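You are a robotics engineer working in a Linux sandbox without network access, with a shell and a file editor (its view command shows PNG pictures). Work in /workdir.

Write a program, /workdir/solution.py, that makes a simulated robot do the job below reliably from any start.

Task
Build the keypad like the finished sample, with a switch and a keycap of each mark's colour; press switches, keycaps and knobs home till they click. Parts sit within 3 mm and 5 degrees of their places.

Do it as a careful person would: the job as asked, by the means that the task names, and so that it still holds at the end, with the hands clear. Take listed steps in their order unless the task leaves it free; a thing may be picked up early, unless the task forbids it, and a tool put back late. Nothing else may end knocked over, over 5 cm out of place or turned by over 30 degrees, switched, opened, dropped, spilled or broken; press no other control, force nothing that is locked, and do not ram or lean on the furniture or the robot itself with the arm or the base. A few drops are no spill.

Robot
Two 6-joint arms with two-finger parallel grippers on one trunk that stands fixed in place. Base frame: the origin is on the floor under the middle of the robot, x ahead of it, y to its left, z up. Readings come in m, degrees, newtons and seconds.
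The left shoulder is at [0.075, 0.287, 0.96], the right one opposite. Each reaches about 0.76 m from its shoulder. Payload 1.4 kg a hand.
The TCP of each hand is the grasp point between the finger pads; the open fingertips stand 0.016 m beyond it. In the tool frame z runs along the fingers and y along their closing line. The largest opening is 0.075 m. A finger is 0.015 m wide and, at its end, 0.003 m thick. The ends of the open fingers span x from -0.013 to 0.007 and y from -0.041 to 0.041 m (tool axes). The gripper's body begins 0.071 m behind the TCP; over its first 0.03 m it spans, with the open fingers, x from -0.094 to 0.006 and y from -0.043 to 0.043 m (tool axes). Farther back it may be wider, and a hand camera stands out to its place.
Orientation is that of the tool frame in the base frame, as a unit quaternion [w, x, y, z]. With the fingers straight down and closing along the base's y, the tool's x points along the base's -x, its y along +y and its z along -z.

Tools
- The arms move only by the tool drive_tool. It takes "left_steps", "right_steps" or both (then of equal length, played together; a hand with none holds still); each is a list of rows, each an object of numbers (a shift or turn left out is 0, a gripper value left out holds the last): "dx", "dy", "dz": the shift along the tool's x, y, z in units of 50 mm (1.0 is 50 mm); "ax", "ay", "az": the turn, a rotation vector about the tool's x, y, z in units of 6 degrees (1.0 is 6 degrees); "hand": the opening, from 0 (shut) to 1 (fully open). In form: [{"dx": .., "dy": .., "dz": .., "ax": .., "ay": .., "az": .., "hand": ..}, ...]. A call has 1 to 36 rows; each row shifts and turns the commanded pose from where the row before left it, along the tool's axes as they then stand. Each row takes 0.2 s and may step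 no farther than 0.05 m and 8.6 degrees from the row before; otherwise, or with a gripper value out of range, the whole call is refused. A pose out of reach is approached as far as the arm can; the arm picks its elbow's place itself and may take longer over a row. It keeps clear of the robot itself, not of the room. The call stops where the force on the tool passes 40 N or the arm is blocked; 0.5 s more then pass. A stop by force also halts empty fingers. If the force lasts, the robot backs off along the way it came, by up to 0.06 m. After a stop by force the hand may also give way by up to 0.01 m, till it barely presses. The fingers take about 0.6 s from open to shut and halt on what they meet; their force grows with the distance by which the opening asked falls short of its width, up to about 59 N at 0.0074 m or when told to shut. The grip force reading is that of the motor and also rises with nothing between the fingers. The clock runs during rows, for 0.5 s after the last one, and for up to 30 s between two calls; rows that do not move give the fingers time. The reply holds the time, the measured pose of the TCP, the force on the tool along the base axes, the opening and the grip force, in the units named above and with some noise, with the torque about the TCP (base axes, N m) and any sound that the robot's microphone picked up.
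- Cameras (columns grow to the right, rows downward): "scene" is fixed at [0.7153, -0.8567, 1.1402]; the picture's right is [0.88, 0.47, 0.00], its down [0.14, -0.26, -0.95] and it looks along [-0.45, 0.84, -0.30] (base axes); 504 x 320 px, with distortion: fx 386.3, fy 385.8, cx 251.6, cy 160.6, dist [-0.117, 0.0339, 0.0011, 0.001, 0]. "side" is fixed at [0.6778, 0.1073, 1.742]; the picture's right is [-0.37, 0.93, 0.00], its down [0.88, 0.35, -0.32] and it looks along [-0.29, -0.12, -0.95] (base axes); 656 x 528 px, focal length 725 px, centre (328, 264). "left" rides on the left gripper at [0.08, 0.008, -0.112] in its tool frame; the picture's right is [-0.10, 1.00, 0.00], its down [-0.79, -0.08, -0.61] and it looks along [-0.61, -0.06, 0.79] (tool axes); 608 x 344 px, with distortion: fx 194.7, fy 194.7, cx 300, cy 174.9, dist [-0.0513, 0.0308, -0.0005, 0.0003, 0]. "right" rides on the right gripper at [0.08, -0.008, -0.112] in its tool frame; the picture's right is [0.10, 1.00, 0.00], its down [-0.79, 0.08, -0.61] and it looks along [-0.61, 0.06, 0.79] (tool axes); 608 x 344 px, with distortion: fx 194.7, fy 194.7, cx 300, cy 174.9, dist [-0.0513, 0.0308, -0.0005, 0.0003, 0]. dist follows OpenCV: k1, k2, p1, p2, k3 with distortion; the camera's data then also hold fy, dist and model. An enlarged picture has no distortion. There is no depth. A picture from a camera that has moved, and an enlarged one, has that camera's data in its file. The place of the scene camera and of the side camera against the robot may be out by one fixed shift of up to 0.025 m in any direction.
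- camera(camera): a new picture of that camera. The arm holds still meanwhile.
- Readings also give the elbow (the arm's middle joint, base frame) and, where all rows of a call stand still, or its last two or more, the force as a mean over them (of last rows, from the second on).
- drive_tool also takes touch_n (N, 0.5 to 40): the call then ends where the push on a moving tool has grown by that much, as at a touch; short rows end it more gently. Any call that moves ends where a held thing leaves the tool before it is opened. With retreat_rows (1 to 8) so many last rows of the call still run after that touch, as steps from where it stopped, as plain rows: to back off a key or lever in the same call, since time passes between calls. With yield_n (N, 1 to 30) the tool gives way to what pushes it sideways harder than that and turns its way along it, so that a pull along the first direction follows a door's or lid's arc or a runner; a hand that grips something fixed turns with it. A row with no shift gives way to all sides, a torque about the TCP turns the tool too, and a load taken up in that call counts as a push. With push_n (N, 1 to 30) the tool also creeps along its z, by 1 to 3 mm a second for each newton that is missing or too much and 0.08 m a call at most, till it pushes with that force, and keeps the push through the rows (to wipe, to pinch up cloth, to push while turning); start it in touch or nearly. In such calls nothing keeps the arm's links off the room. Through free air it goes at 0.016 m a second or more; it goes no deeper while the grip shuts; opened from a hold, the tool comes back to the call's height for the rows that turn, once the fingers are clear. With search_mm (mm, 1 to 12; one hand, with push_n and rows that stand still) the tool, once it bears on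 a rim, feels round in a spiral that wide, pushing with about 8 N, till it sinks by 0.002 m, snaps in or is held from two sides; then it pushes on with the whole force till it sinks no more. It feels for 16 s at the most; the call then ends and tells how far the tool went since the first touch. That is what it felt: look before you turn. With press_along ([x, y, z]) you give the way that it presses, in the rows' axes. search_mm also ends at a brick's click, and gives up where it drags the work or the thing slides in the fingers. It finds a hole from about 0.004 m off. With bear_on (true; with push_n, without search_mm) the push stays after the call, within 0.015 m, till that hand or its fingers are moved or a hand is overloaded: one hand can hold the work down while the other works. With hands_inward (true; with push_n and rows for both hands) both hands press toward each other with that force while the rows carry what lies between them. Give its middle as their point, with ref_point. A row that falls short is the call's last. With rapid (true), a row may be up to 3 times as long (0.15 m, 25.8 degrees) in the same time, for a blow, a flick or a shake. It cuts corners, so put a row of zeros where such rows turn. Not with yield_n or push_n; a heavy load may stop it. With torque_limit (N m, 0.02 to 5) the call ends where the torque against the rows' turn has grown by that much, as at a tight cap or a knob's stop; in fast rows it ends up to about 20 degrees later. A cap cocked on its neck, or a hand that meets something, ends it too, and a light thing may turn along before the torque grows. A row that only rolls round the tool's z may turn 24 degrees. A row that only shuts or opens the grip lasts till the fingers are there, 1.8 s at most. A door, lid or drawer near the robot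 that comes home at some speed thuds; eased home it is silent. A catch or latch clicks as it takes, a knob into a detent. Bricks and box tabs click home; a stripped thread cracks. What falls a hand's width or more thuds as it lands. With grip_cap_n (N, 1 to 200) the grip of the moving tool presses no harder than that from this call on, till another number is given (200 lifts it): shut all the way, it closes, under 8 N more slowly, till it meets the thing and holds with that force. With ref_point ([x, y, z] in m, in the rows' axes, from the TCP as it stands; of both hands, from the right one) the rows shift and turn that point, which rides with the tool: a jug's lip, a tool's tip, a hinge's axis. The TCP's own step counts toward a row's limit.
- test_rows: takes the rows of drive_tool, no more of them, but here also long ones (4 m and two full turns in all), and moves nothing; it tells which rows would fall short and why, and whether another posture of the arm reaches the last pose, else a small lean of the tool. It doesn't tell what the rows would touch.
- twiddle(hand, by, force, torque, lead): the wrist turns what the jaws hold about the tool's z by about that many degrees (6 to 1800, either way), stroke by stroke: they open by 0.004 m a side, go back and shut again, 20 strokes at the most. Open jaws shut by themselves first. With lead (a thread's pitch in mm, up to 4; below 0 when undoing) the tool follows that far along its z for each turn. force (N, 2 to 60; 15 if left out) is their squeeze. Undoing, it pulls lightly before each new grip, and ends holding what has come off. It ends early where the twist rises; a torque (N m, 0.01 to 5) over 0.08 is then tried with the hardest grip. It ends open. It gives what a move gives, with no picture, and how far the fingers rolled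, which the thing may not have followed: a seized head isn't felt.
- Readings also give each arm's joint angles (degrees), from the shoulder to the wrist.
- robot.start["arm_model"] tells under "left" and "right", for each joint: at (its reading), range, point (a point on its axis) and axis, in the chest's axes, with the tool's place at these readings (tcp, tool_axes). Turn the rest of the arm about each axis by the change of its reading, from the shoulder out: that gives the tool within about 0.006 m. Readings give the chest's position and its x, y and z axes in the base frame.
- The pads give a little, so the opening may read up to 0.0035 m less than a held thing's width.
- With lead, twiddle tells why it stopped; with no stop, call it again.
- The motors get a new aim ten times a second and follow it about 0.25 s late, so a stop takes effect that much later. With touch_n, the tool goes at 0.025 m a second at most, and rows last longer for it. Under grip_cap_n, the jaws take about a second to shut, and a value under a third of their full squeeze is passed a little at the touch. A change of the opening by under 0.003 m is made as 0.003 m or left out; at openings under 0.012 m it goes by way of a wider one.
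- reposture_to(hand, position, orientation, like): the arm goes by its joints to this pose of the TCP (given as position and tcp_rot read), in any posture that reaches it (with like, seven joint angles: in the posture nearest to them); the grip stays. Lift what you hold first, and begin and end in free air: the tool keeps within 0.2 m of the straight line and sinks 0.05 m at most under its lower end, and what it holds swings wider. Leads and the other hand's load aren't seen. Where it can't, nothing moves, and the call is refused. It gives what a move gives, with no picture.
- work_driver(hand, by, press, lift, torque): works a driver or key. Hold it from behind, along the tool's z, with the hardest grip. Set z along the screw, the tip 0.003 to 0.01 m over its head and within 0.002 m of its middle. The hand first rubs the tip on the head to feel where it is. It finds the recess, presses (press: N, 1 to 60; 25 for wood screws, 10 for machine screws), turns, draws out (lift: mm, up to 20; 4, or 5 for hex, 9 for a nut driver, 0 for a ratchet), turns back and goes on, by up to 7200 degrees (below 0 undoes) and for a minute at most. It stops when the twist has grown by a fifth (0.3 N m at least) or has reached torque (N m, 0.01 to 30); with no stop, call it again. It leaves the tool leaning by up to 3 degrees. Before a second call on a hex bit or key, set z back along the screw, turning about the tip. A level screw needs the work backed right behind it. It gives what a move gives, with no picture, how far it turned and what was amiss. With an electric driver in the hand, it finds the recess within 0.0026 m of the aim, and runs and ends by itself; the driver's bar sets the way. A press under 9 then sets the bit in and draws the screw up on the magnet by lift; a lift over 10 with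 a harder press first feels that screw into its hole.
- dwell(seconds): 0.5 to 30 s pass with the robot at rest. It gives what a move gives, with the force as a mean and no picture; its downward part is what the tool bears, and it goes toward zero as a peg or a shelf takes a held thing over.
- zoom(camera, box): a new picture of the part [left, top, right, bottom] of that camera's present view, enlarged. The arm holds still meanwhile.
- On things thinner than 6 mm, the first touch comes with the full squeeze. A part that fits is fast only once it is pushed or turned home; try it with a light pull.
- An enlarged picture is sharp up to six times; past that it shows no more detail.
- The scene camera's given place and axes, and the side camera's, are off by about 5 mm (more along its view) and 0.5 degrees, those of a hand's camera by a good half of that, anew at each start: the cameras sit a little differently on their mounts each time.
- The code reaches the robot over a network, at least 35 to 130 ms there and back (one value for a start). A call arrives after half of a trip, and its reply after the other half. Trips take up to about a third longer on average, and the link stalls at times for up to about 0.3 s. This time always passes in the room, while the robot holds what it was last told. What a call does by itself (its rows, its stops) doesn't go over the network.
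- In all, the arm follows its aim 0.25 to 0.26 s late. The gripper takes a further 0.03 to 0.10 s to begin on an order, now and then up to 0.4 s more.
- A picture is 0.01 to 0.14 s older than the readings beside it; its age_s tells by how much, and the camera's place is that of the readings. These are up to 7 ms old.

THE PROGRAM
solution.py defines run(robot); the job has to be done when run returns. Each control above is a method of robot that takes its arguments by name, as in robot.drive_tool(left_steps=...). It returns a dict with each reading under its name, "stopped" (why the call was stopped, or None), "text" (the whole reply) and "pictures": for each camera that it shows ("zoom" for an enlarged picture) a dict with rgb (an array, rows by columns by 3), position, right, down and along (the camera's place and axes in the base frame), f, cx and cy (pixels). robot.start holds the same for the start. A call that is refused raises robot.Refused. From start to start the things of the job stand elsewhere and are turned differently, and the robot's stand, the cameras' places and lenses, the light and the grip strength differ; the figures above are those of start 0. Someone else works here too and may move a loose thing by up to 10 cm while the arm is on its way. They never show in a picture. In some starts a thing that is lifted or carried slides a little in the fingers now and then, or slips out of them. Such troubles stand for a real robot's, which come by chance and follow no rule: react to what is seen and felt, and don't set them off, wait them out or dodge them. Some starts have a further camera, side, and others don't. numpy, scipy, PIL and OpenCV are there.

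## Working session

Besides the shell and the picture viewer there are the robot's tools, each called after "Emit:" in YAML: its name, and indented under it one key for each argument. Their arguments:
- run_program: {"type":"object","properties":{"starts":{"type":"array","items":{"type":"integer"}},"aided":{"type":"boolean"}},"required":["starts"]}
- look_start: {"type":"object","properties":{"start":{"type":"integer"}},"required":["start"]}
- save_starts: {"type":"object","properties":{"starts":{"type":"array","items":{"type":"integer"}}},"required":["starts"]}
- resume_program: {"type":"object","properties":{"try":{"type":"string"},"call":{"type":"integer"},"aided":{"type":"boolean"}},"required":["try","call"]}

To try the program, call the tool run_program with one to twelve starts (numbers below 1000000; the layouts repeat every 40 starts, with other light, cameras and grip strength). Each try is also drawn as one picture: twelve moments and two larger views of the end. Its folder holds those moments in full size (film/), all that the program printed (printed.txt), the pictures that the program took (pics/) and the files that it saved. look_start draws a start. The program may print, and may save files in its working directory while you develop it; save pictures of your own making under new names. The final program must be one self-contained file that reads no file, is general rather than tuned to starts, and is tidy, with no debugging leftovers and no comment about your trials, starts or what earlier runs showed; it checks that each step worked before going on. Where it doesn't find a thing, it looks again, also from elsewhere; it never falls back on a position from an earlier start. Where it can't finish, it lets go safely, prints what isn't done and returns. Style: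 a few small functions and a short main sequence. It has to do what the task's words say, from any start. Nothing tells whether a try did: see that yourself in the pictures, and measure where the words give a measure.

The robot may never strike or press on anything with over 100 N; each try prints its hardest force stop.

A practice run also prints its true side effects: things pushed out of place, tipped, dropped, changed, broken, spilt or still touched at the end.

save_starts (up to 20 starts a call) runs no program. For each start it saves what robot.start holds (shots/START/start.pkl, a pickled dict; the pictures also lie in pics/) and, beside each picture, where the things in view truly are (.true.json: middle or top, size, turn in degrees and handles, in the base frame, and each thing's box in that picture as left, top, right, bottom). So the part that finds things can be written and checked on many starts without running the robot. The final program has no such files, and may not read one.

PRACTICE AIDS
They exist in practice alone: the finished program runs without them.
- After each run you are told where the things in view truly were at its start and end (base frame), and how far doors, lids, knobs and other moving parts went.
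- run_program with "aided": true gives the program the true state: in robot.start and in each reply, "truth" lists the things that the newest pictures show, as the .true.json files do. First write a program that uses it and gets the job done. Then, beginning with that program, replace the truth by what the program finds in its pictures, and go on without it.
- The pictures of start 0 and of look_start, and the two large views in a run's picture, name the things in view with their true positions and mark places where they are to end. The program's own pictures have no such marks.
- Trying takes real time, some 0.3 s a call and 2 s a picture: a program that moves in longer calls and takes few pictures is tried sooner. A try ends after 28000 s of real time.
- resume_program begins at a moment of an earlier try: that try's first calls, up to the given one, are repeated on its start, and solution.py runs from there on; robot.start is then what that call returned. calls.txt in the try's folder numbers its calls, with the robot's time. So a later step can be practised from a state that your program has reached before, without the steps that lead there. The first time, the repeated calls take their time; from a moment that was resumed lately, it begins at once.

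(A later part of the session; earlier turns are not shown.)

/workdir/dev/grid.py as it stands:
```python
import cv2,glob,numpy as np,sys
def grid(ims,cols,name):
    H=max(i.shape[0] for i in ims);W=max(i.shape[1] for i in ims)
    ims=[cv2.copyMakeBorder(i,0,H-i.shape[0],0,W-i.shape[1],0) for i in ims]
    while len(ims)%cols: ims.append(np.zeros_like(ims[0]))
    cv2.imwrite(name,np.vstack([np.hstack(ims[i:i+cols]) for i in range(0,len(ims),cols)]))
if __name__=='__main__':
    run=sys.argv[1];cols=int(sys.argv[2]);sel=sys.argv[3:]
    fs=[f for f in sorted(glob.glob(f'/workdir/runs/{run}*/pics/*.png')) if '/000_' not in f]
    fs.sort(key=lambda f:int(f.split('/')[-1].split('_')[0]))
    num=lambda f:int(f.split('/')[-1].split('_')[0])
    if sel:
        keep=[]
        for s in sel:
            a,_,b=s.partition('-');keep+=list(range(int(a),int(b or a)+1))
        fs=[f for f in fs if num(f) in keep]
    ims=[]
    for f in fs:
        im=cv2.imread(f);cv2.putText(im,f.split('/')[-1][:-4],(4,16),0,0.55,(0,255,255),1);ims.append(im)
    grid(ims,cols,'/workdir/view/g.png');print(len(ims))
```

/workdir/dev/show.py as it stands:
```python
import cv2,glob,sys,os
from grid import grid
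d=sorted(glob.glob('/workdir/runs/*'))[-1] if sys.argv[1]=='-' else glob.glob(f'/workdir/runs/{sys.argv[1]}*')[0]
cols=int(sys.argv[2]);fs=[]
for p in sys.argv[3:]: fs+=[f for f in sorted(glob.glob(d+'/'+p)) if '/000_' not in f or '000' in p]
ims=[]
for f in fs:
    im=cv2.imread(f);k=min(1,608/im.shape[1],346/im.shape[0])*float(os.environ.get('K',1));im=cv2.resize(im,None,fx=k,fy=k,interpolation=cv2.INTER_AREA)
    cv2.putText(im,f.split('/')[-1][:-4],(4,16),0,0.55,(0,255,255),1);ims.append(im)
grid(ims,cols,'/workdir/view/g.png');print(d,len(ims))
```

```bash
cd /workdir/runs; cp /workdir/dev/prog.py /workdir/dev/prog_029.py; cp -r /workdir/dev/src /workdir/dev/src_029; sed -n '/== red keycap/,/== purple keycap/p' 029_start1059/log.txt | cut -c1-175 | head -130
```

```text
== red keycap t=464.9 real 379
  scan v100 10
  plan red keycap left cost 0.5 tilt 8 from <[437.6  11.5 759.5] [ -0.2  -0.3 -95.8]> q0.72 to <[-28.6   0.   20.4] [0. 0. 0.]> 
   take v101 q0.88 tip [-4.7  1.9 21.2] lean 1.1
   take v102 q0.79 tip [-5.3  0.1  0.7] lean 0.9
   take v103 q0.76 tip [-6.2  0.4  3.8] lean 0.7
!! red keycap: the fingers missed it
== red keycap t=485.5 real 391
  scan v104 12
  scan v105 12
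  plan red keycap left cost 0.5 tilt 8 from <[428.8  10.8 756.1] [-0.8 -0.8 -5.6]> q0.75 to <[-28.6   0.   20.4] [0. 0. 0.]> 
   take v106 q0.74 tip [-1.4  0.4 21.7] lean 6.6
   take v107 q0.83 tip [-3.2 -1.4  0.3] lean 5.7
   take v108 q0.77 tip [-5.3  0.4  2.3] lean 5.7
  gripped 16.5 lag [-2.1 -0.7 -1.6]
   see v109 W case q0.71 held q0.60 d[ 0.7 -0.1  0.5] rel <[ 1.1 -0.7 30.1] [-0.2  0.6  0.4]> rim 4.2
   see v110  case q0.76 held q0.55 d[ 0.8 -0.2  0.3] rel <[-2.7 -0.6 16.2] [-0.2 -0.3  0.2]> rim 4.2
   see v111  case q0.71 held q0.69 d[ 0.9 -0.2  0.3] rel <[ 0.1  0.4 10.3] [0.1 0.3 0.2]> rim 4.2
   see v112  case q0.69 held q0.43/0.68 d[0. 0. 0.] rel <[ 0.6  1.6 10.6] [  0.2 -30.1   0.2]> rim 4.2
   see v113  case q0.69 held q0.37/0.47 d[-0.   0.1 -0.1] rel <[-3.  -0.1 15.2] [ 1.1  1.9 -2.4]> rim 4.2
   see v114  case q0.65 held q0.40/0.57 d[-0.   0.1 -0. ] rel <[ 2.6 16.7  7.4] [ 4.9 -1.5 -0.1]> rim 4.2
   see v115 W case q0.55 held q0.50 d[ 0.1 -0.5  0.2] rel <[ 2.5 10.6 12.2] [ 3.5  1.3 -3.7]> rim 4.2
   see v116  case q0.55 held q0.50 d[ 0.1 -0.5  0.2] rel <[ 2.5 10.6 12.2] [ 3.5  1.3 -3.7]> rim 4.2
   see v117  case q0.66 held q0.34/0.50 d[-0.1  0.1 -0. ] rel <[ 3.9  1.2 12.2] [ 1.8  0.2 -1.2]> rim 4.2
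   see v118  case q0.69 held q0.32/0.51 d[-0.1  0.1 -0. ] rel <[-5.7 -3.5 16.8] [ 1.3  1.2 -0.5]> rim 4.2
   see v119  case q0.69 held q0.35/0.44 d[-0.   0.1 -0.1] rel <[ 2.7 11.1 12.1] [ 4.1 -0.1 -0.7]> rim 4.2
   see v120  case q0.65 held q0.30/0.37 d[-0.   0.1  0.1] rel <[-4.6 -0.9 16.3] [ 0.5  2.1 -3.2]> rim 4.2
   see v121  case q0.70 held q0.30/0.50 d[-0.  -0.1  0. ] rel <[ 7.  16.5  6.7] [ 4.8 -0.8 -1.9]> rim 4.2
   see v122  case q0.56 held q0.36/0.56 d[-0.   0.1  0. ] rel <[ 3.2  2.8 13.2] [ 1.7 -0.  -3.4]> rim 4.2
   see v123  case q0.69 held q0.35/0.79 d[0. 0. 0.] rel <[-9.2  2.1 15.3] [ 1.6 31.4 -0.4]> rim 4.2
   see v124  case q0.76 held q0.57 d[-0. -0.  0.] rel <[ 2.9 -6.2  9.2] [-0.3 -0.3  1.4]> rim 4.2
!! red keycap: it does not go in
  STOP stopped in row 1 (left hand): the force on the tool passed its limit at 40 N (the readings are from after the stop); the commanded pose is now the measured one
== red keycap t=585.1 real 485
  scan v125 10
  plan red keycap left cost 5.7 tilt 8 from <[435.9   3.7 754.1] [-0.3 -1.1 -5.9]> q0.60 to <[-28.6   0.   20.4] [0. 0. 0.]> 
   take v126 q0.86 tip [-4.2 -1.6 18.8] lean 6.2
   take v127 q0.81 tip [-4.2 -0.7  1.4] lean 4.5
   take v128 q0.80 tip [-5.5 -1.3  3.8] lean 4.4
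   take v129 q0.77 tip [-5.5  0.2  3. ] lean 4.7
  gripped 15.8 lag [-2.   0.  -2.1]
   see v130 W case q0.70 held q0.88 d[ 0.1 -0.2  0.1] rel <[ 2.1 -2.2 23.5] [-0.4  0.4  0.1]> rim 4.2
   see v131  case q0.76 held q0.92 d[ 0.2 -0.2 -0.1] rel <[-3.  1. 17.] [ 0.4 -0.3  0.2]> rim 4.2
   see v132  case q0.78 held q0.83 d[ 0.1 -0.1 -0. ] rel <[ 0.7 -1.2 10.2] [-0.1 -0.  -0.2]> rim 4.2
   see v133  case q0.68 held q0.59 d[ 0.1 -0.2 -0.1] rel <[-0.5 -0.   1.9] [-0.1  0.1  0.1]> rim 4.2
  heard snap
   press 9
   see v134  case q0.63
  inspect v135 <[ 0.3  0.1 -0.2] [ 1.2 -0.   0.4]> q0.90
#### step 8 call 355
== blue keycap t=625.5 real 519
  scan v136 9
  plan blue keycap left cost 3.2 tilt 20 from <[479.1 -22.6 760.1] [ -0.3  -1.1 -39.7]> q0.78 to <[-9.5  0.  20.4] [0. 0. 0.]> 
   take v137 q0.85 tip [-1.2 -0.7 20.2] lean 3.4
   take v138 q0.84 tip [-3.4 -0.4  2.2] lean 3.3
   take v139 q0.84 tip [-3.6 -0.8  3.2] lean 3.3
  gripped 16.5 lag [-1.   0.1 -2.3]
   see v140 W case q0.73 held q0.25/0.70 d[0. 0. 0.] rel <[ 2.3 -2.6 25. ] [-1.   1.7  0.3]> rim 4.2
   see v141  case q0.76 held q0.70 d[-0.1 -0.   0. ] rel <[-2.1  2.7 17.6] [ 1.1 -0.4 -0.2]> rim 4.2
   see v142  case q0.79 held q0.63 d[-0. -0. -0.] rel <[ 0.1 -0.1  9. ] [-0.2  0.1 -0.1]> rim 4.2
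   see v143  case q0.77 held q0.43/0.43 d[-0.1 -0.1 -0. ] rel <[-0.3  0.   1.5] [-0.2  0.3  0.3]> rim 4.2
  heard snap
   press 9
   see v144  case q0.71
  inspect v145 <[ 0.2  0.1 -0.2] [ 0.6  0.  -0. ]> q0.90
#### step 9 call 380
== yellow keycap t=664.3 real 550
  scan v146 7
  plan yellow keycap left cost 7.5 tilt 16 from <[456.  180.2 755.9] [-1.  -3.  38.4]> q0.74 to <[ 9.5  0.  20.4] [0. 0. 0.]> 
   take v147 q0.83 tip [-2.1 -4.8 19.5] lean 6.1
   take v148 q0.72 tip [-4.3 -0.3 13.2] lean 6.1
   take v149 q0.75 tip [-3.3 -1.4 13.8] lean 5.7
   take v150 q0.76 tip [-1.5  2.9 13.4] lean 6.0
   take v151 q0.75 tip [-4.7 -2.1 13.3] lean 5.8
   take v152 q0.75 tip [-4.5 -1.9 13.3] lean 5.8
!! yellow keycap: the hand does not get round it
== yellow keycap t=697.3 real 575
  scan v153 12
  scan v154 6
  scan v155 8
  scan v156 8
  scan v157 8
  plan yellow keycap left cost 4.1 tilt 16 from <[450.2 177.9 759.1] [ -0.1  -2.  -52.6]> q0.91 to <[ 9.5  0.  20.4] [0. 0. 0.]> 
   take v158 q0.86 tip [ 1.6 -7.8 12.3] lean 2.9
   take v159 q0.78 tip [-3.7  0.7 15.4] lean 3.0
   take v160 q0.82 tip [-8.2  1.7 14.1] lean 2.6
   take v161 q0.81 tip [-8.3  1.7 14.1] lean 2.9
   take v162 q0.80 tip [-7.8  2.  14.2] lean 2.6
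   take v163 q0.83 tip [-5.5  1.3 14.9] lean 2.8
!! yellow keycap: the hand does not get round it
== yellow keycap t=752.8 real 625
  scan v164 7
  scan v165 8
  scan v166 5
  plan yellow keycap left cost 6.2 tilt 8 from <[448.  181.5 759.3] [-0.5 -0.6 38.1]> q0.94 to <[ 9.5  0.  20.4] [0. 0. 0.]> 
   take v167 q0.73 tip [-10.4  -5.2  15.3] lean 1.5
   take v168 q0.81 tip [-6.  -1.  13.8] lean 1.4
   take v169 q0.75 tip [-7.7 -0.4 10.1] lean 1.5
   take v170 q0.75 tip [-6.   2.2 10.4] lean 1.4
   take v171 q0.80 tip [-5.8  2.8 10.1] lean 1.3
   take v172 q0.81 tip [-5.7  2.8 10.2] lean 1.2
!! yellow keycap: the hand does not get round it
== yellow keycap t=797.2 real 664
  scan v173 5
  scan v174 6
  scan v175 6
  plan yellow keycap left cost 2.4 tilt 40 from <[448.2 179.  758.9] [-0.5 -0.3 38. ]> q0.91 to <[450. 300. 750.] [  0.   0. -60.]> STOP-OVER
   take v176 q0.86 tip [-0.2 -7.5 14.2] lean 2.1
   take v177 q0.87 tip [-1.  -1.5 10.3] lean 2.3
   take v178 q0.84 tip [-1.   0.1  9.5] lean 2.3
   take v179 q0.85 tip [-0.4 -0.4 10.1] lean 2.3
   take v180 q0.85 tip [-1.2 -0.1  9.1] lean 2.3
   take v181 q0.86 tip [-1.3 -1.   9.3] lean 2.2
!! yellow keycap: the hand does not get round it
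== yellow keycap t=839.8 real 698
  scan v182 6
  scan v183 7
  scan v184 6
  scan v185 8
  plan yellow keycap left cost 13.1 tilt 44 from <[456.8 193.6 756.5] [ -0.  -1. -56.]> q0.71 to <[450. 300. 750.] [  0.   0. -60.]> STOP-OVER
   take v186 q0.61 tip [ 4.  11.5 18.4] lean 4.7
   take v187 q0.78 tip [-7.2 -4.   2.5] lean 6.5
   take v188 q0.65 tip [-3.2 -1.3  0.8] lean 5.9
   take v189 q0.63 tip [-2.  -1.6  0.8] lean 5.4
   take v190 q0.65 tip [-1.9 -1.4  0.7] lean 5.6
   take v191 q0.62 tip [-0.6 -1.3  0.7] lean 5.3
!! yellow keycap: the hand does not get round it
== yellow keycap t=889.0 real 736
  scan v192 7
  scan v193 8
```

View /workdir/runs/029_start1059/film.png

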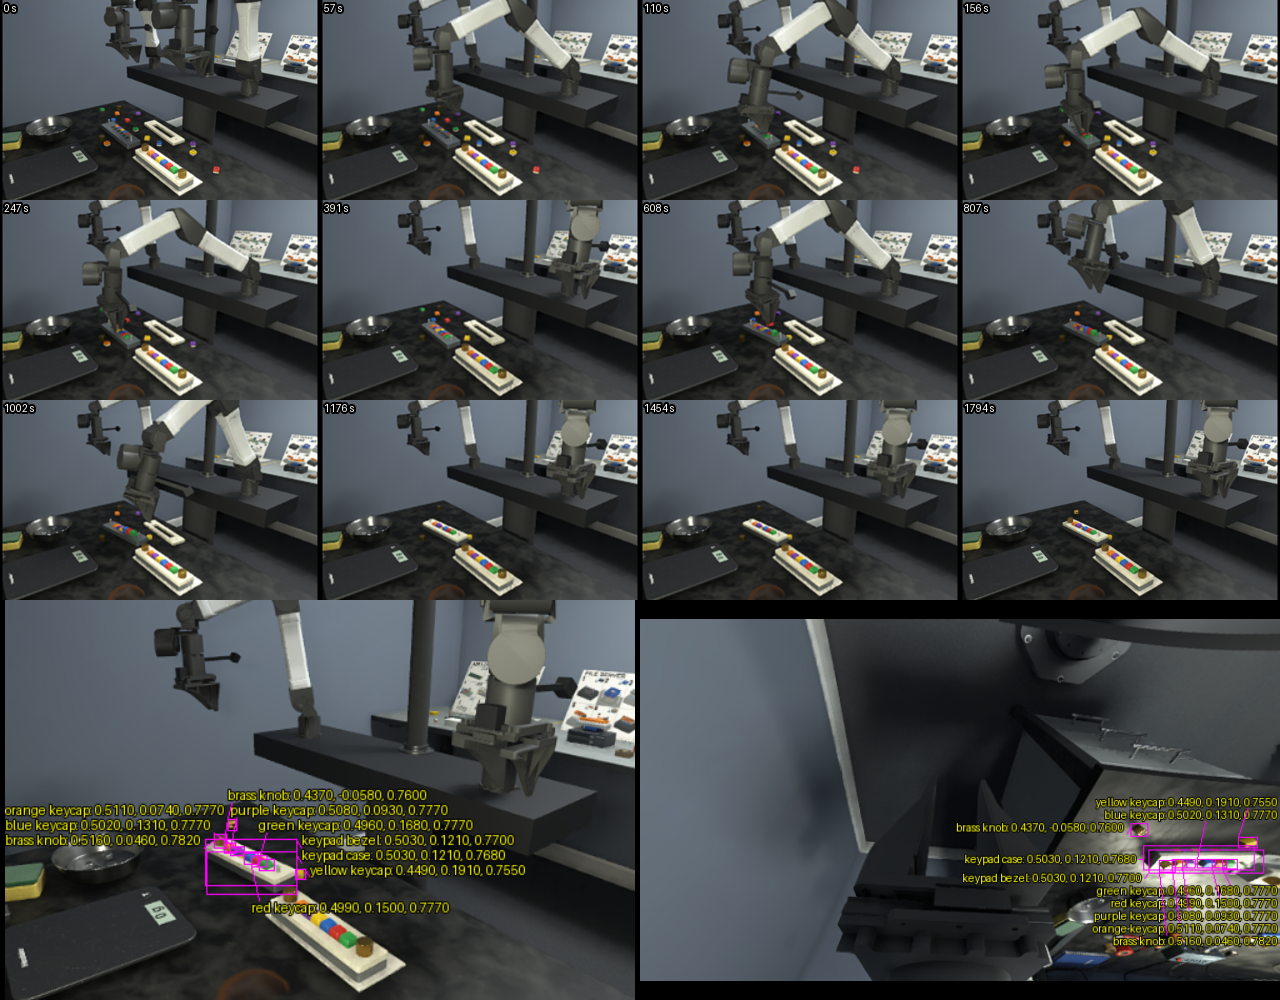

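```bash
cd /workdir/runs; sed -n '/#### step 13/,$p' 029_start1059/log.txt | grep -v scan | cut -c1-190 | head -70; cd ../dev; python3 show.py 029_start1059 3 'v10[2-3]*' 'v10[7-9]*' 'v11[1-4]*' 'v148*' 'v160*' 'v178*'
```

```text
#### step 13 call 642
== brass knob t=1152.7 real 935
!! brass knob: it is not where it was seen
== brass knob t=1217.8 real 970
!! brass knob: it is not where it was seen
== brass knob t=1288.9 real 1009
!! brass knob: it is not where it was seen
== brass knob t=1361.6 real 1049
!! brass knob: it is not where it was seen
== brass knob t=1429.0 real 1087
!! brass knob: it is not where it was seen
== brass knob t=1496.1 real 1126
!! brass knob: it is not where it was seen
== brass knob t=1574.7 real 1170
!! brass knob: it is not where it was seen
== brass knob t=1655.8 real 1214
!! brass knob: it is not where it was seen
!! Not done: brass knob
#### step 14 call 810
== brass knob t=1724.4 real 1250
  plan brass knob left cost 4.7 tilt 24 from <[ 400.5 -127.4  760.5] [ -0.6  -0.4 -59.9]> q0.70 to <[76.  0. 22.] [0. 0. 0.]> 
   take v307 q0.70 tip [ 4.1 -2.7 25.4] lean 2.3
   take v308 q0.67 tip [-1.  -0.6  5.8] lean 2.6
   take v309 q0.66 tip [-2.2  0.4  5.7] lean 2.7
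  gripped 18.5 lag [-2.9  2.9 -2.9]
  STOP stopped in row 7 (left hand): the held thing left the tool; the commanded pose is now the measured one
!! brass knob: it slipped out of the fingers
== brass knob t=1740.8 real 1261
  plan brass knob left cost 6.4 tilt 28 from <[584.8  98.6 755.9] [  1.3   0.7 -30.2]> q0.57 to <[76.  0. 22.] [0. 0. 0.]> 
   take v311 q0.71 tip [-2.6  3.7 22.8] lean 3.5
   take v312 q0.63 tip [-2.  -0.6  4.5] lean 2.6
   take v313 q0.64 tip [-2.3  0.5  6.6] lean 2.5
  gripped 18.5 lag [-1.4  0.4 -5.2]
   see v314 W case q0.91 held q0.61 d[ 0.1 -0.4  0.5] rel <[-3.4 -4.5 29.6] [-0.5  2.1  1. ]> rim 11.4
   see v315  case q0.82 held q0.75 d[ 0.2 -0.3  0.4] rel <[-2.5  0.3 22.7] [-1.1 -1.5  0.1]> rim 11.4
   see v316  case q0.84 held q0.71 d[ 0.4 -0.3  0.4] rel <[ 0.6 -1.7 16.4] [-0.5  0.  -0. ]> rim 11.4
   see v317  case q0.87 held q0.79 d[ 0.5 -0.3  0.3] rel <[-0.1  0.5  9. ] [0.2 0.2 0.2]> rim 11.4
   press 3.5
   press 9
  heard snap
   press 16
   see v318  case q0.76
  inspect v319 <[-0.2  0.4 -0.3] [-0.3  0.1  0. ]> q0.76
END {'calls': 529, 'poke': 3, 'relay': 3, 'setbacks': {'red keycap: the fingers missed it': 1, 'red keycap: it does not go in': 1, 'yellow keycap: the hand does not get round it': 8, 'Not do
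/workdir/runs/029_start1059 12
```

View /workdir/view/g.png

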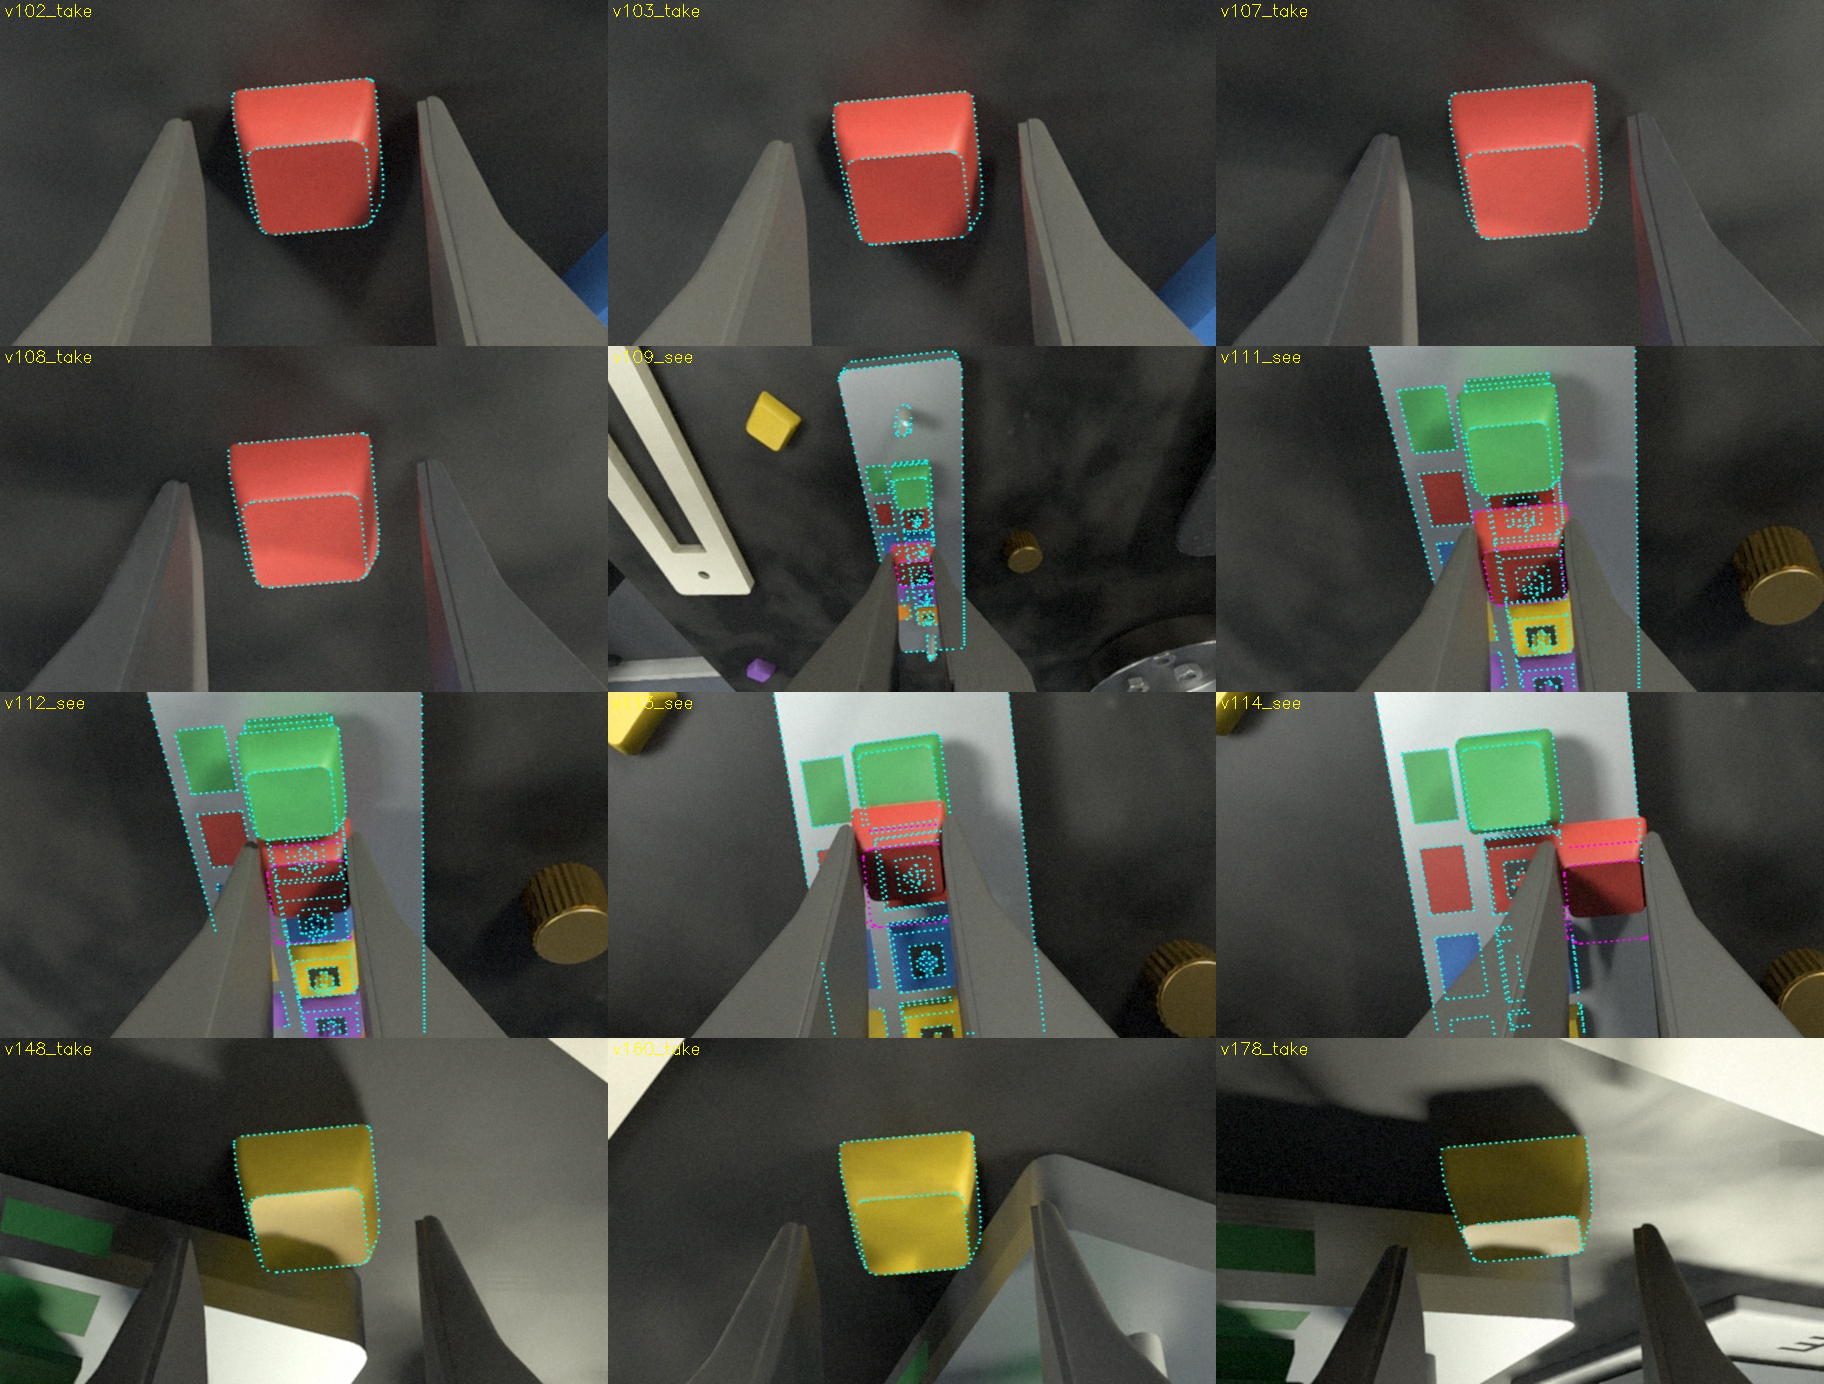

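```bash
cd /workdir/runs; grep -H -E "STOP |SHORT|heard (thud|pop)|OFF AIM" 029*/log.txt | grep -v STOP-OVER | cut -c1-200; echo; for s in 1060 1054 1079 1051; do echo "--- $s"; grep -B9 -E '^!!' 029_start$s/log.txt | grep -v -E "scan|^--" | cut -c1-165 | head -48; done
```

```text
029_start1051/log.txt:  SHORT right  an: row 3 (row 3: the arm is stretched; short by 0.005 m and 3.0 degrees)
029_start1051/log.txt:  SHORT right  an: row 7 (row 7: the arm is stretched; short by 0.012 m and 0.0 degrees)
029_start1051/log.txt:  OFF AIM right (<[480. -40. 920.] [ -0.  154.9  -1. ]>, <[472.9 -29.1 918.4] [  4.3 154.6  -1. ]>) <[472.5 -29.7 917.9] [  4.4 154.8  -1.3]> ['time_s: 1001.3']
029_start1059/log.txt:  STOP stopped in row 1 (left hand): the force on the tool passed its limit at 40 N (the readings are from after the stop); the commanded pose is now the measured one
029_start1059/log.txt:  STOP stopped in row 7 (left hand): the held thing left the tool; the commanded pose is now the measured one
029_start1060/log.txt:  SHORT left h n: row 1 (row 1: the arm can't take that pose from this posture; short by 0.0 m and 4.0 degrees)
029_start1060/log.txt:  OFF AIM left (<[270. 465. 950.] [  4.  178.6   3.8]>, <[265.6 476.3 905.1] [  3.9 175.7  -1.9]>) <[266.  476.1 904.9] [  3.9 175.7  -1.9]> ['time_s: 1088.9']
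029_start1060/log.txt:  STOP stopped in row 1 (right hand): the force on the tool passed its limit at 40 N (the readings are from after the stop); the commanded pose is now the measured one
029_start1060/log.txt:  STOP stopped in row 1 (right hand): the force on the tool passed its limit at 40 N (the readings are from after the stop); the commanded pose is now the measured one

--- 1060
   see v195  case q0.70 held q0.23/0.40 d[ 0.   0.3 -0. ] rel <[-1.2  1.4  4.4] [ 0.5 -0.4 -0.1]> rim 4.2
   see v196  case q0.69 held q0.20/0.34 d[ 0. -0. -0.] rel <[ 1.4 -0.6  6.9] [ 0.2 -0.4  0. ]> rim 4.2
   press 3.5
   see v197  case q0.70 held q0.26/0.39 d[ 0.  -0.1 -0. ] rel <[-1.2  1.3  4.4] [ 0.3 -0.8  0.6]> rim 4.2
   see v198  case q0.72 held q0.24/0.36 d[-0.  -0.1 -0.1] rel <[-1.   0.8  4.5] [ 0.3 -0.3 -0. ]> rim 4.2
   press 3.5
   see v199  case q0.68 held q0.22/0.34 d[-0.  -0.2 -0.1] rel <[-1.7  1.   4.2] [ 0.  -0.7  0.2]> rim 4.2
   see v200  case q0.71 held q0.25/0.37 d[ 0.   0.4 -0.1] rel <[-1.1  1.2  4.4] [ 0.4 -0.4 -0.5]> rim 4.2
   see v201  case q0.69 held q0.24/0.36 d[ 0.  -0.  -0.1] rel <[ 2.2 -0.8  7.2] [ 0.  -0.8  0.2]> rim 4.2
!! blue keycap: it does not go in
--- 1054
   press 9
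  heard snap
   press 16
   see v096  case q0.83
  inspect v097 <[ 0.1 -0.   0. ] [ 0.1 -0.6  0.4]> q0.82
#### step 4 call 270
== purple switch t=485.9 real 394
  plan purple switch left cost 1.9 tilt 36 from <[651.  229.7 745.6] [0.5 0.  0.6]> q0.74 to <[550.  20. 750.] [  0.   0. -60.]> STOP-OVER
!! purple switch: it is not where it was seen
  gripped 18.8 lag [ -5.1  -0.1 -10.5]
  plan brass knob right cost 0.0 tilt 0 from <[ 431.8 -129.   750.1] [ -0.4   0.3 -60. ]> q0.76 to <[ 430. -130.  750.] [  0.   0. -60.]> STOP-OVER
   take v251 q0.73 tip [-7.5 -1.4 21.2] lean 2.8
   take v252 q0.56 tip [-6.6 -0.3  3.9] lean 1.6
   take v253 q0.64 tip [-8.7  1.1  6.3] lean 2.8
   take v254 q0.53 tip [-4.   0.2  4.3] lean 1.4
   take v255 q0.68 tip [-7.2 -0.3  6.5] lean 2.8
   take v256 q0.56 tip [-2.9 -0.2  2.6] lean 1.5
!! brass knob: the hand does not get round it
  plan brass knob left cost 0.0 tilt 0 from <[431.3 -37.  747.8] [ 0.4  2.  60. ]> q0.75 to <[-76.   0.  22.] [0. 0. 0.]> 
   take v266 q0.55 tip [-5.3  6.  18.9] lean 3.3
   take v267 q0.54 tip [-8.3 -0.1  9.2] lean 4.9
   take v268 q0.50 tip [-4.5  0.6  2.8] lean 2.4
   take v269 q0.56 tip [-7.8 -0.3  7.1] lean 4.8
   take v270 q0.53 tip [-2.7 -0.9  4.4] lean 2.4
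   take v271 q0.55 tip [-8.6 -0.2  8.4] lean 4.8
!! brass knob: the hand does not get round it
--- 1079
== green keycap t=569.9 real 463
  plan green keycap left cost 1.0 tilt 0 from <[426.3  59.5 753.3] [  0.4  -0.6 -26.9]> q0.73 to <[-47.6   0.   20.4] [0. 0. 0.]> 
   take v118 q0.79 tip [-7.7  0.6 20. ] lean 0.6
   take v119 q0.81 tip [-3.6  0.3  7.7] lean 1.3
   take v120 q0.85 tip [-5.4  0.   7.9] lean 1.4
   take v121 q0.84 tip [-4.  -1.1  7.8] lean 1.3
   take v122 q0.81 tip [-4.5 -0.4  7.8] lean 1.4
   take v123 q0.80 tip [-6.2  0.7  7.9] lean 1.4
!! green keycap: the hand does not get round it
  plan green keycap left cost 0.6 tilt 4 from <[425.4  54.1 753. ] [-0.2  0.4 63.3]> q0.73 to <[-47.6   0.   20.4] [0. 0. 0.]> 
   take v126 q0.77 tip [-7.1  1.6 13.9] lean 2.5
   take v127 q0.77 tip [-7.2  0.6  6.7] lean 2.4
   take v128 q0.78 tip [-6.3 -0.4  6.8] lean 2.4
   take v129 q0.79 tip [-6.6  0.6  6.6] lean 2.5
   take v130 q0.76 tip [-5.  -1.5  7. ] lean 2.4
   take v131 q0.79 tip [-7.2 -0.6  6.5] lean 2.3
!! green keycap: the hand does not get round it
  plan green keycap left cost 5.7 tilt 0 from <[429.1  56.4 751. ] [   0.1   -0.8 -117.8]> q0.55 to <[-47.6   0.   20.4] [0. 0. 0.]> 
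   take v135 q0.59 tip [-5.   2.  15.6] lean 1.3
   take v136 q0.59 tip [-4.4  0.7  7.8] lean 1.2
   take v137 q0.57 tip [-6.4  0.8  8.1] lean 1.4
   take v138 q0.60 tip [-6.4 -0.5  7.9] lean 1.2
   take v139 q0.60 tip [-5.4  0.3  8.1] lean 1.2
   take v140 q0.58 tip [-4.3  0.7  8.1] lean 1.3
!! green keycap: the hand does not get round it
  plan green keycap left cost 5.0 tilt 20 from <[428.2  57.8 752.8] [  0.3  -1.2 -26.7]> q0.75 to <[-47.6   0.   20.4] [0. 0. 0.]> 
   take v143 q0.85 tip [-4.5 -2.7 13.3] lean 0.5
   take v144 q0.83 tip [-5.4 -0.4  4.2] lean 0.8
   take v145 q0.81 tip [-3.5  0.9  5.1] lean 0.8
   take v146 q0.84 tip [-2.6 -0.2  5.1] lean 0.5
   take v147 q0.88 tip [-1.8 -0.9  4.8] lean 0.6
   take v148 q0.88 tip [-3.   0.8  3.8] lean 0.7
!! green keycap: the hand does not get round it
--- 1051
  plan orange keycap right cost 13.6 tilt 44 from <[628.2 -34.5 750. ] [ 0.   1.6 56.6]> q0.47 to <[440. -40. 750.] [  0.   0. -30.]> STOP-OVER
   take v193 q0.37 tip [-1.2  4.2 23.4] lean 1.9
   take v194 q0.46 tip [-2.   0.7  5.1] lean 2.8
  SHORT right  an: row 3 (row 3: the arm is stretched; short by 0.005 m and 3.0 degrees)
   take v195 q0.47 tip [ 4.6  2.8 -0.3] lean 4.3
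   take v196 q0.91 tip [-13.3  -3.3  29.3] lean 2.3
   take v197 q0.91 tip [-1.5  6.8 17.6] lean 1.5
   take v198 q0.87 tip [ 0.9  2.6 19. ] lean 1.6
!! orange keycap: the hand does not get round it
  SHORT right  an: row 7 (row 7: the arm is stretched; short by 0.012 m and 0.0 degrees)
== orange keycap t=997.0 real 741
  OFF AIM right (<[480. -40. 920.] [ -0.  154.9  -1. ]>, <[472.9 -29.1 918.4] [  4.3 154.6  -1. ]>) <[472.5 -29.7 917.9] [  4.4 154.8  -1.3]> ['time_s: 1001.3']
  plan orange keycap right cost 13.2 tilt 44 from <[625.8 -37.2 750.8] [-0.6  2.  54.9]> q0.54 to <[440. -40. 750.] [  0.   0. -30.]> STOP-OVER
!! orange keycap: it is not where it was seen
```

```bash
cd /workdir/dev; K=0.75 python3 show.py 029_start1059 4 'v24[0-9]*' 'v25[0-1]*' 'v30[6-9]*'
```

```text
/workdir/runs/029_start1059 16
```

View /workdir/view/g.png

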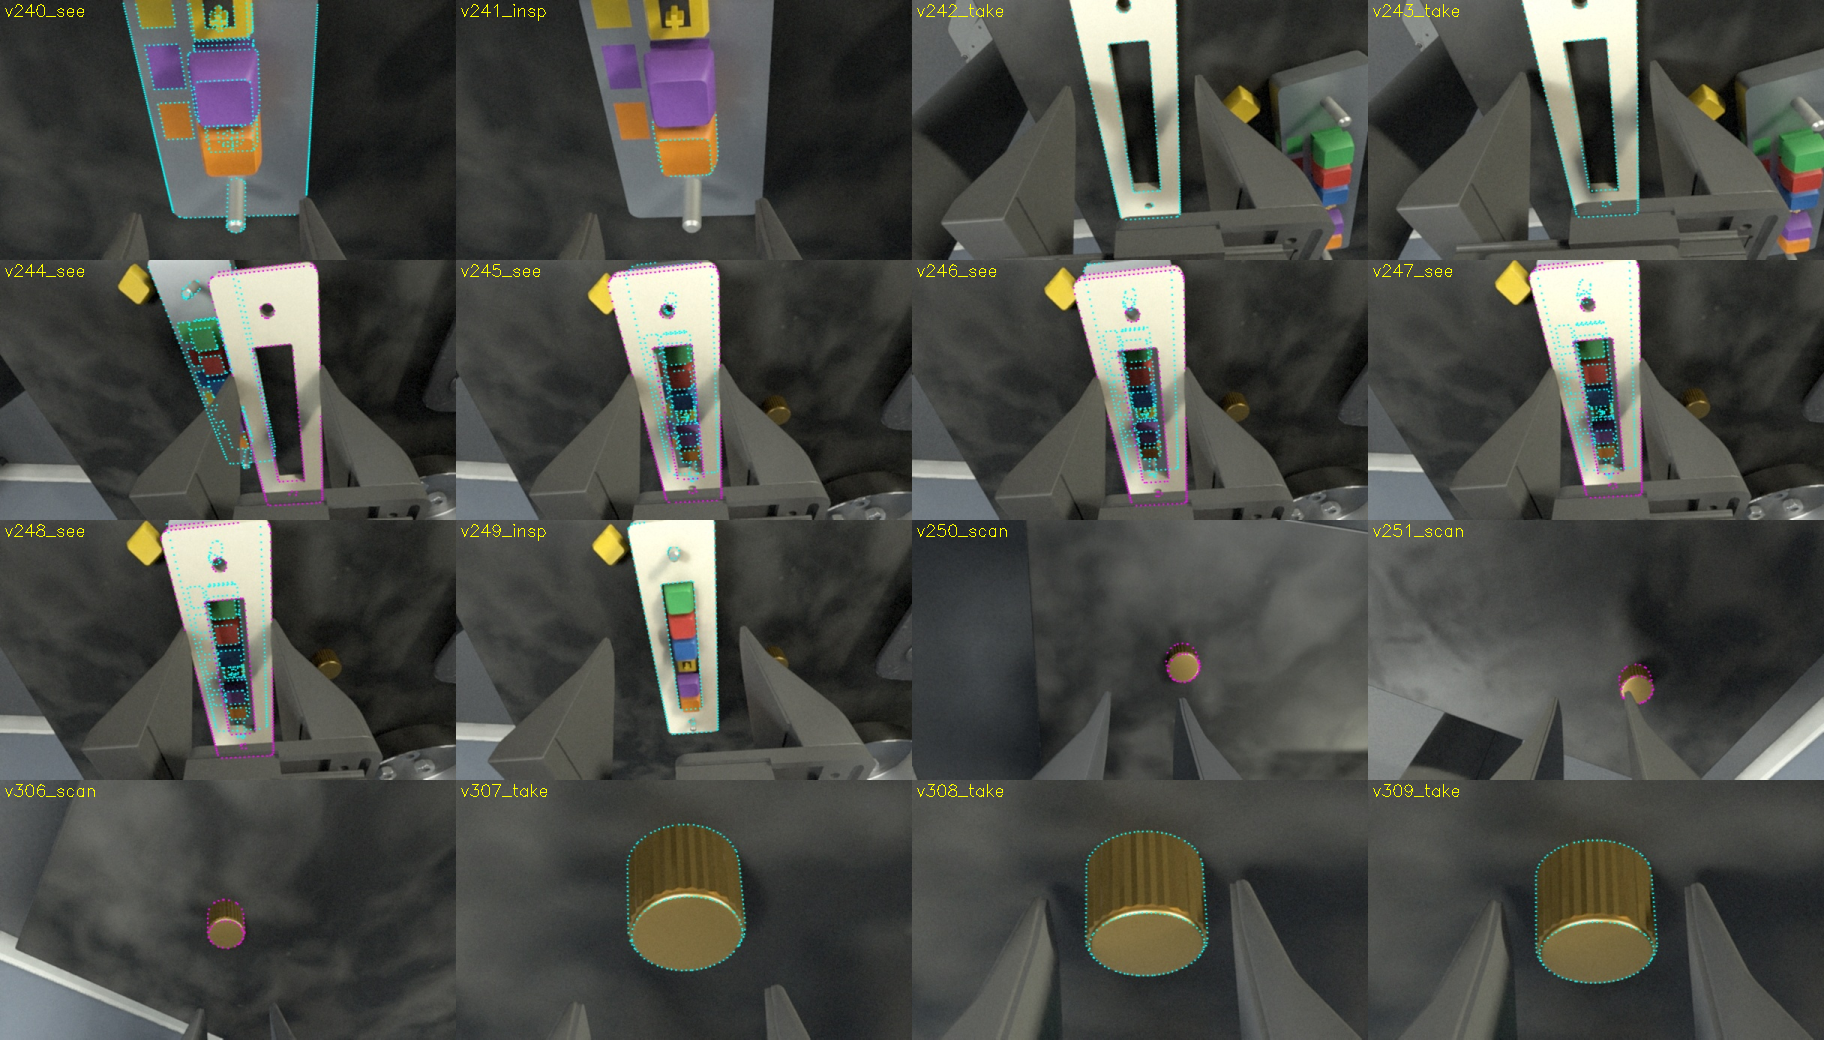

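```bash
cd /workdir/runs; grep -E "plan|site" 029_start1060/log.txt | sed 's/\[ *-\?[0-9.]* *-\?[0-9.]* *\(-\?[0-9.]*\) *\]>/\1>/g' | cut -c1-130; grep -A9 "== blue keycap" 029_start1060/log.txt | head -3;  grep -E "v18[0-9]" 029_start1060/log.txt | cut -c1-150; grep -B2 -A2 "STOP st" 029_start1060/log.txt | cut -c1-130; cd ../dev; python3 show.py 029_start1060 3 'v18[1-6]*'; cp ../view/g.png ../view/g1.png; python3 show.py 029_start1079 3 'v117*' 'v120*' 'v128*'
```

```text
site <[440. 220. 752.] -89.1> case <[570.9  40.1 758.2] -89.1> t=44.3
site <[470. 220. 752.] -74.1> case <[570.9  40.1 758.2] -89.1> t=55.4
  plan yellow switch left cost 0.0 tilt 0 from <[452.1 181.6 756. ] 9.3> q0.66 to <[510. 330. 750.] -90.> STOP-OVER
site <[470. 220. 752.] -74.1> case <[570.9  40.1 758.2] -89.1> t=83.2
  plan green switch left cost 0.1 tilt 0 from <[485.1 254.7 755.6] -25.2> q0.59 to <[520. 290. 750.] -90.> STOP-OVER
site <[470. 220. 752.] -74.1> case <[570.9  40.1 758.2] -89.1> t=116.8
  plan purple switch left cost 0.2 tilt 12 from <[481.6 289.2 754.4] 15.3> q0.70 to <[510.  80. 750.] -60.> STOP-OVER
site <[470. 220. 752.] -74.1> case <[570.9  40.1 758.2] -89.1> t=143.9
  plan orange switch left cost 0.0 tilt 0 from <[438.  139.4 755.6] 74.4> q0.71 to <[420. 140. 750.] -90.> STOP-OVER
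site <[460. 220. 752.] -74.1> case <[570.9  40.1 758.2] -89.1> t=176.7
  plan grey case left cost 1.9 tilt 25 from <[568.8  92.4 757.3] 1.6> q1.00 to <[439.2 293.1 752. ] 15.9> STOP-OVER
site None case <[451.3 223.6 756.4] -75.7> t=207.4
  plan green switch left cost 0.1 tilt 0 from <[515.3 292.  754. ] 0.9> q0.62 to <[-47.6   0.    9.4] 0.> 
  plan red switch right cost 1.0 tilt 24 from <[576.  -88.8 759.2] 44.> q0.64 to <[ 420. -160.  750.] -60.> STOP-OVER
  plan red switch right cost 0.0 tilt 0 from <[ 420.8 -161.6  753.5] -59.> q0.57 to <[ 420. -160.  750.] -60.> STOP-OVER
  plan red switch left cost 8.2 tilt 32 from <[ 413.9 -179.1  764.3] -60.> q0.69 to <[-28.6   0.    9.4] 0.> 
  plan blue switch left cost 26.2 tilt 44 from <[628.8  52.4 759.7] 25.7> q0.81 to <[510. 280. 750.] -60.> STOP-OVER
  plan blue switch left cost 0.0 tilt 0 from <[513.6 277.9 754.9] -57.9> q0.68 to <[-9.5  0.   9.4] 0.> 
  plan yellow switch left cost 0.0 tilt 0 from <[504.9 331.2 755.5] 2.> q0.62 to <[9.5 0.  9.4] 0.> 
  plan purple switch left cost 1.4 tilt 12 from <[506.5  73.6 755.9] 31.3> q0.75 to <[28.6  0.   9.4] 0.> 
  plan orange switch left cost 0.0 tilt 0 from <[423.4 143.6 754.6] -89.5> q0.59 to <[47.6  0.   9.4] 0.> 
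  plan green keycap right cost 0.2 tilt 12 from <[ 558.3 -173.6  756.8] -3.6> q0.78 to <[ 420. -180.  750.] -60.> STOP-OVER
  plan green keycap right cost 0.0 tilt 0 from <[ 421.6 -178.8  754. ] -58.5> q0.65 to <[ 420. -160.  750.] -60.> STOP-OVER
  plan green keycap left cost 8.2 tilt 32 from <[ 413.9 -178.7  763.7] -58.9> q0.80 to <[-47.6   0.   20.4] 0.> 
  plan red keycap right cost 0.9 tilt 24 from <[ 599.  -216.1  755.2] 47.6> q0.80 to <[ 420. -180.  750.] -60.> STOP-OVER
  plan red keycap right cost 0.0 tilt 0 from <[ 420.7 -183.7  753.6] -55.6> q0.70 to <[ 420. -160.  750.] -60.> STOP-OVER
  plan red keycap left cost 9.4 tilt 32 from <[ 413.4 -185.5  765.1] -57.8> q0.81 to <[-28.6   0.   20.4] 0.> 
  plan blue keycap right cost 0.0 tilt 0 from <[ 469.5 -107.   753.5] 8.6> q0.76 to <[ 420. -160.  750.] -60.> STOP-OVER
  plan blue keycap right cost 0.0 tilt 0 from <[ 419.9 -156.6  754.8] -60.5> q0.67 to <[ 420. -160.  750.] -60.> STOP-OVER
  plan blue keycap left cost 9.3 tilt 32 from <[ 414.  -185.7  765.1] -57.8> q0.80 to <[-9.5  0.  20.4] 0.> 
  plan blue keycap right cost 0.0 tilt 0 from <[ 429.7 -191.9  751.7] 29.9> q0.71 to <[ 420. -170.  750.] -60.> STOP-OVER
  plan blue keycap right cost 0.0 tilt 0 from <[ 420.5 -168.3  754.9] -60.2> q0.63 to <[ 420. -160.  750.] -60.> STOP-OVER
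  plan blue keycap left cost 8.6 tilt 32 from <[ 412.5 -185.3  764.8] -58.1> q0.81 to <[-9.5  0.  20.4] 0.> 
  plan yellow keycap right cost 0.0 tilt 0 from <[ 418.2 -107.2  755.1] -1.4> q0.71 to <[ 420. -130.  750.] -60.> STOP-OVER
  plan yellow keycap right cost 0.0 tilt 0 from <[ 417.3 -128.3  755.8] -58.9> q0.62 to <[ 420. -130.  750.] -60.> STOP-OVER
  plan yellow keycap left cost 6.3 tilt 28 from <[ 412.9 -156.5  763.9] -57.6> q0.75 to <[ 9.5  0.  20.4] 0.> 
  plan purple keycap right cost 0.0 tilt 0 from <[ 515.4 -156.8  755.8] -45.6> q0.82 to <[ 420. -130.  750.] -60.> STOP-OVER
  plan purple keycap right cost 0.0 tilt 0 from <[ 421.9 -124.1  753.9] -60.1> q0.70 to <[ 420. -130.  750.] -60.> STOP-OVER
  plan purple keycap left cost 6.4 tilt 28 from <[ 416.9 -155.   762.3] -58.6> q0.79 to <[28.6  0.  20.4] 0.> 
  plan orange keycap left cost 6.6 tilt 16 from <[413.1  44.4 753.6] 32.8> q0.74 to <[47.6  0.  20.4] 0.> 
  plan white bezel left cost 0.0 tilt 0 from <[454.7   9.4 753.7] -89.3> q0.77 to <[ 0.  0. 14.] 0.> 
  plan brass knob left cost 0.0 tilt 0 from <[388.2  -9.4 754.5] -75.> q0.65 to <[-76.   0.  22.] 0.> 
  plan brass knob right cost 0.2 tilt 12 from <[ 569.1 -257.8  753.6] -0.1> q0.74 to <[420.  20. 750.] -30.> STOP-OVER
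  plan brass knob left cost 0.1 tilt 0 from <[422.6 -12.4 757. ] 60.1> q0.57 to <[76.  0. 22.] 0.> 
== blue keycap t=892.1 real 693
  scan v166 7
  plan blue keycap right cost 0.0 tilt 0 from <[ 469.5 -107.   753.5] [ 0.2 -0.9  8.6]> q0.76 to <[ 420. -160.  750.] [  0.   0. -60.]> STOP-OVER
   see v180 W case q0.77 held q0.91 d[0.5 0.3 0.9] rel <[ 1.3 -2.3 32. ] [-0.4  0.9  0.3]> rim 4.2
   see v181  case q0.73 held q0.35/0.77 d[0. 0. 0.] rel <[-3.1  0.8 11.5] [-0.1 25.4  0.9]> rim 4.2
   see v182  case q0.69 held q0.21/0.61 d[0. 0. 0.] rel <[ 0.2  1.5 11.3] [-0.2 -0.4  1.2]> rim 4.2
   see v183  case q0.36 held q0.35/0.28 d[-0.  -0.2  0. ] rel <[3.3 1.8 7.1] [-1.1 -0.1  0.5]> rim 4.2
   see v184  case q0.68 held q0.22/0.39 d[ 0.  -0.2  0. ] rel <[-0.6 -0.3  5.4] [ 0.7 -2.1 -0.2]> rim 4.2
   see v185  case q0.70 held q0.24/0.41 d[-0.  -0.1  0. ] rel <[-1.6  1.1  4.6] [ 0.9 -1.9 -0. ]> rim 4.2
   see v186  case q0.70 held q0.22/0.35 d[-0.  -0.2 -0. ] rel <[-1.1  0.5  4.6] [ 0.4 -0.5 -0.1]> rim 4.2
   see v187  case q0.70 held q0.23/0.44 d[-0.  -0.1 -0. ] rel <[-1.6  1.1  4.3] [-0.1 -1.1  0.3]> rim 4.2
   see v188  case q0.69 held q0.32/0.26 d[-0.  -0.2  0.1] rel <[ 0.3 -0.4  6.6] [-0.3 -0.9  0.2]> rim 4.2
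   see v189  case q0.70 held q0.25/0.38 d[-0.  -0.2 -0. ] rel <[-1.3  1.2  4.4] [-0.3 -0.8  0.6]> rim 4.2
   take v225 q0.89 tip [-5.6  0.4  2.4] lean 4.5
  gripped 16.7 lag [ 1.2  3.5 -6.3]
  STOP stopped in row 1 (right hand): the force on the tool passed its limit at 40 N (the readings are from after the stop); the c
  scan v226 6
  plan yellow keycap left cost 6.3 tilt 28 from <[ 412.9 -156.5  763.9] [ -1.1  -0.7 -57.6]> q0.75 to <[ 9.5  0.  20.4] [0. 0. 0.]
--
   take v242 q0.86 tip [-5.   0.3  3.1] lean 4.6
  gripped 16.7 lag [-2.3 -1.1 -1.2]
  STOP stopped in row 1 (right hand): the force on the tool passed its limit at 40 N (the readings are from after the stop); the c
  scan v243 5
  plan purple keycap left cost 6.4 tilt 28 from <[ 416.9 -155.   762.3] [ -1.1  -0.5 -58.6]> q0.79 to <[28.6  0.  20.4] [0. 0. 0.]
/workdir/runs/029_start1060 6
/workdir/runs/029_start1079 3
```

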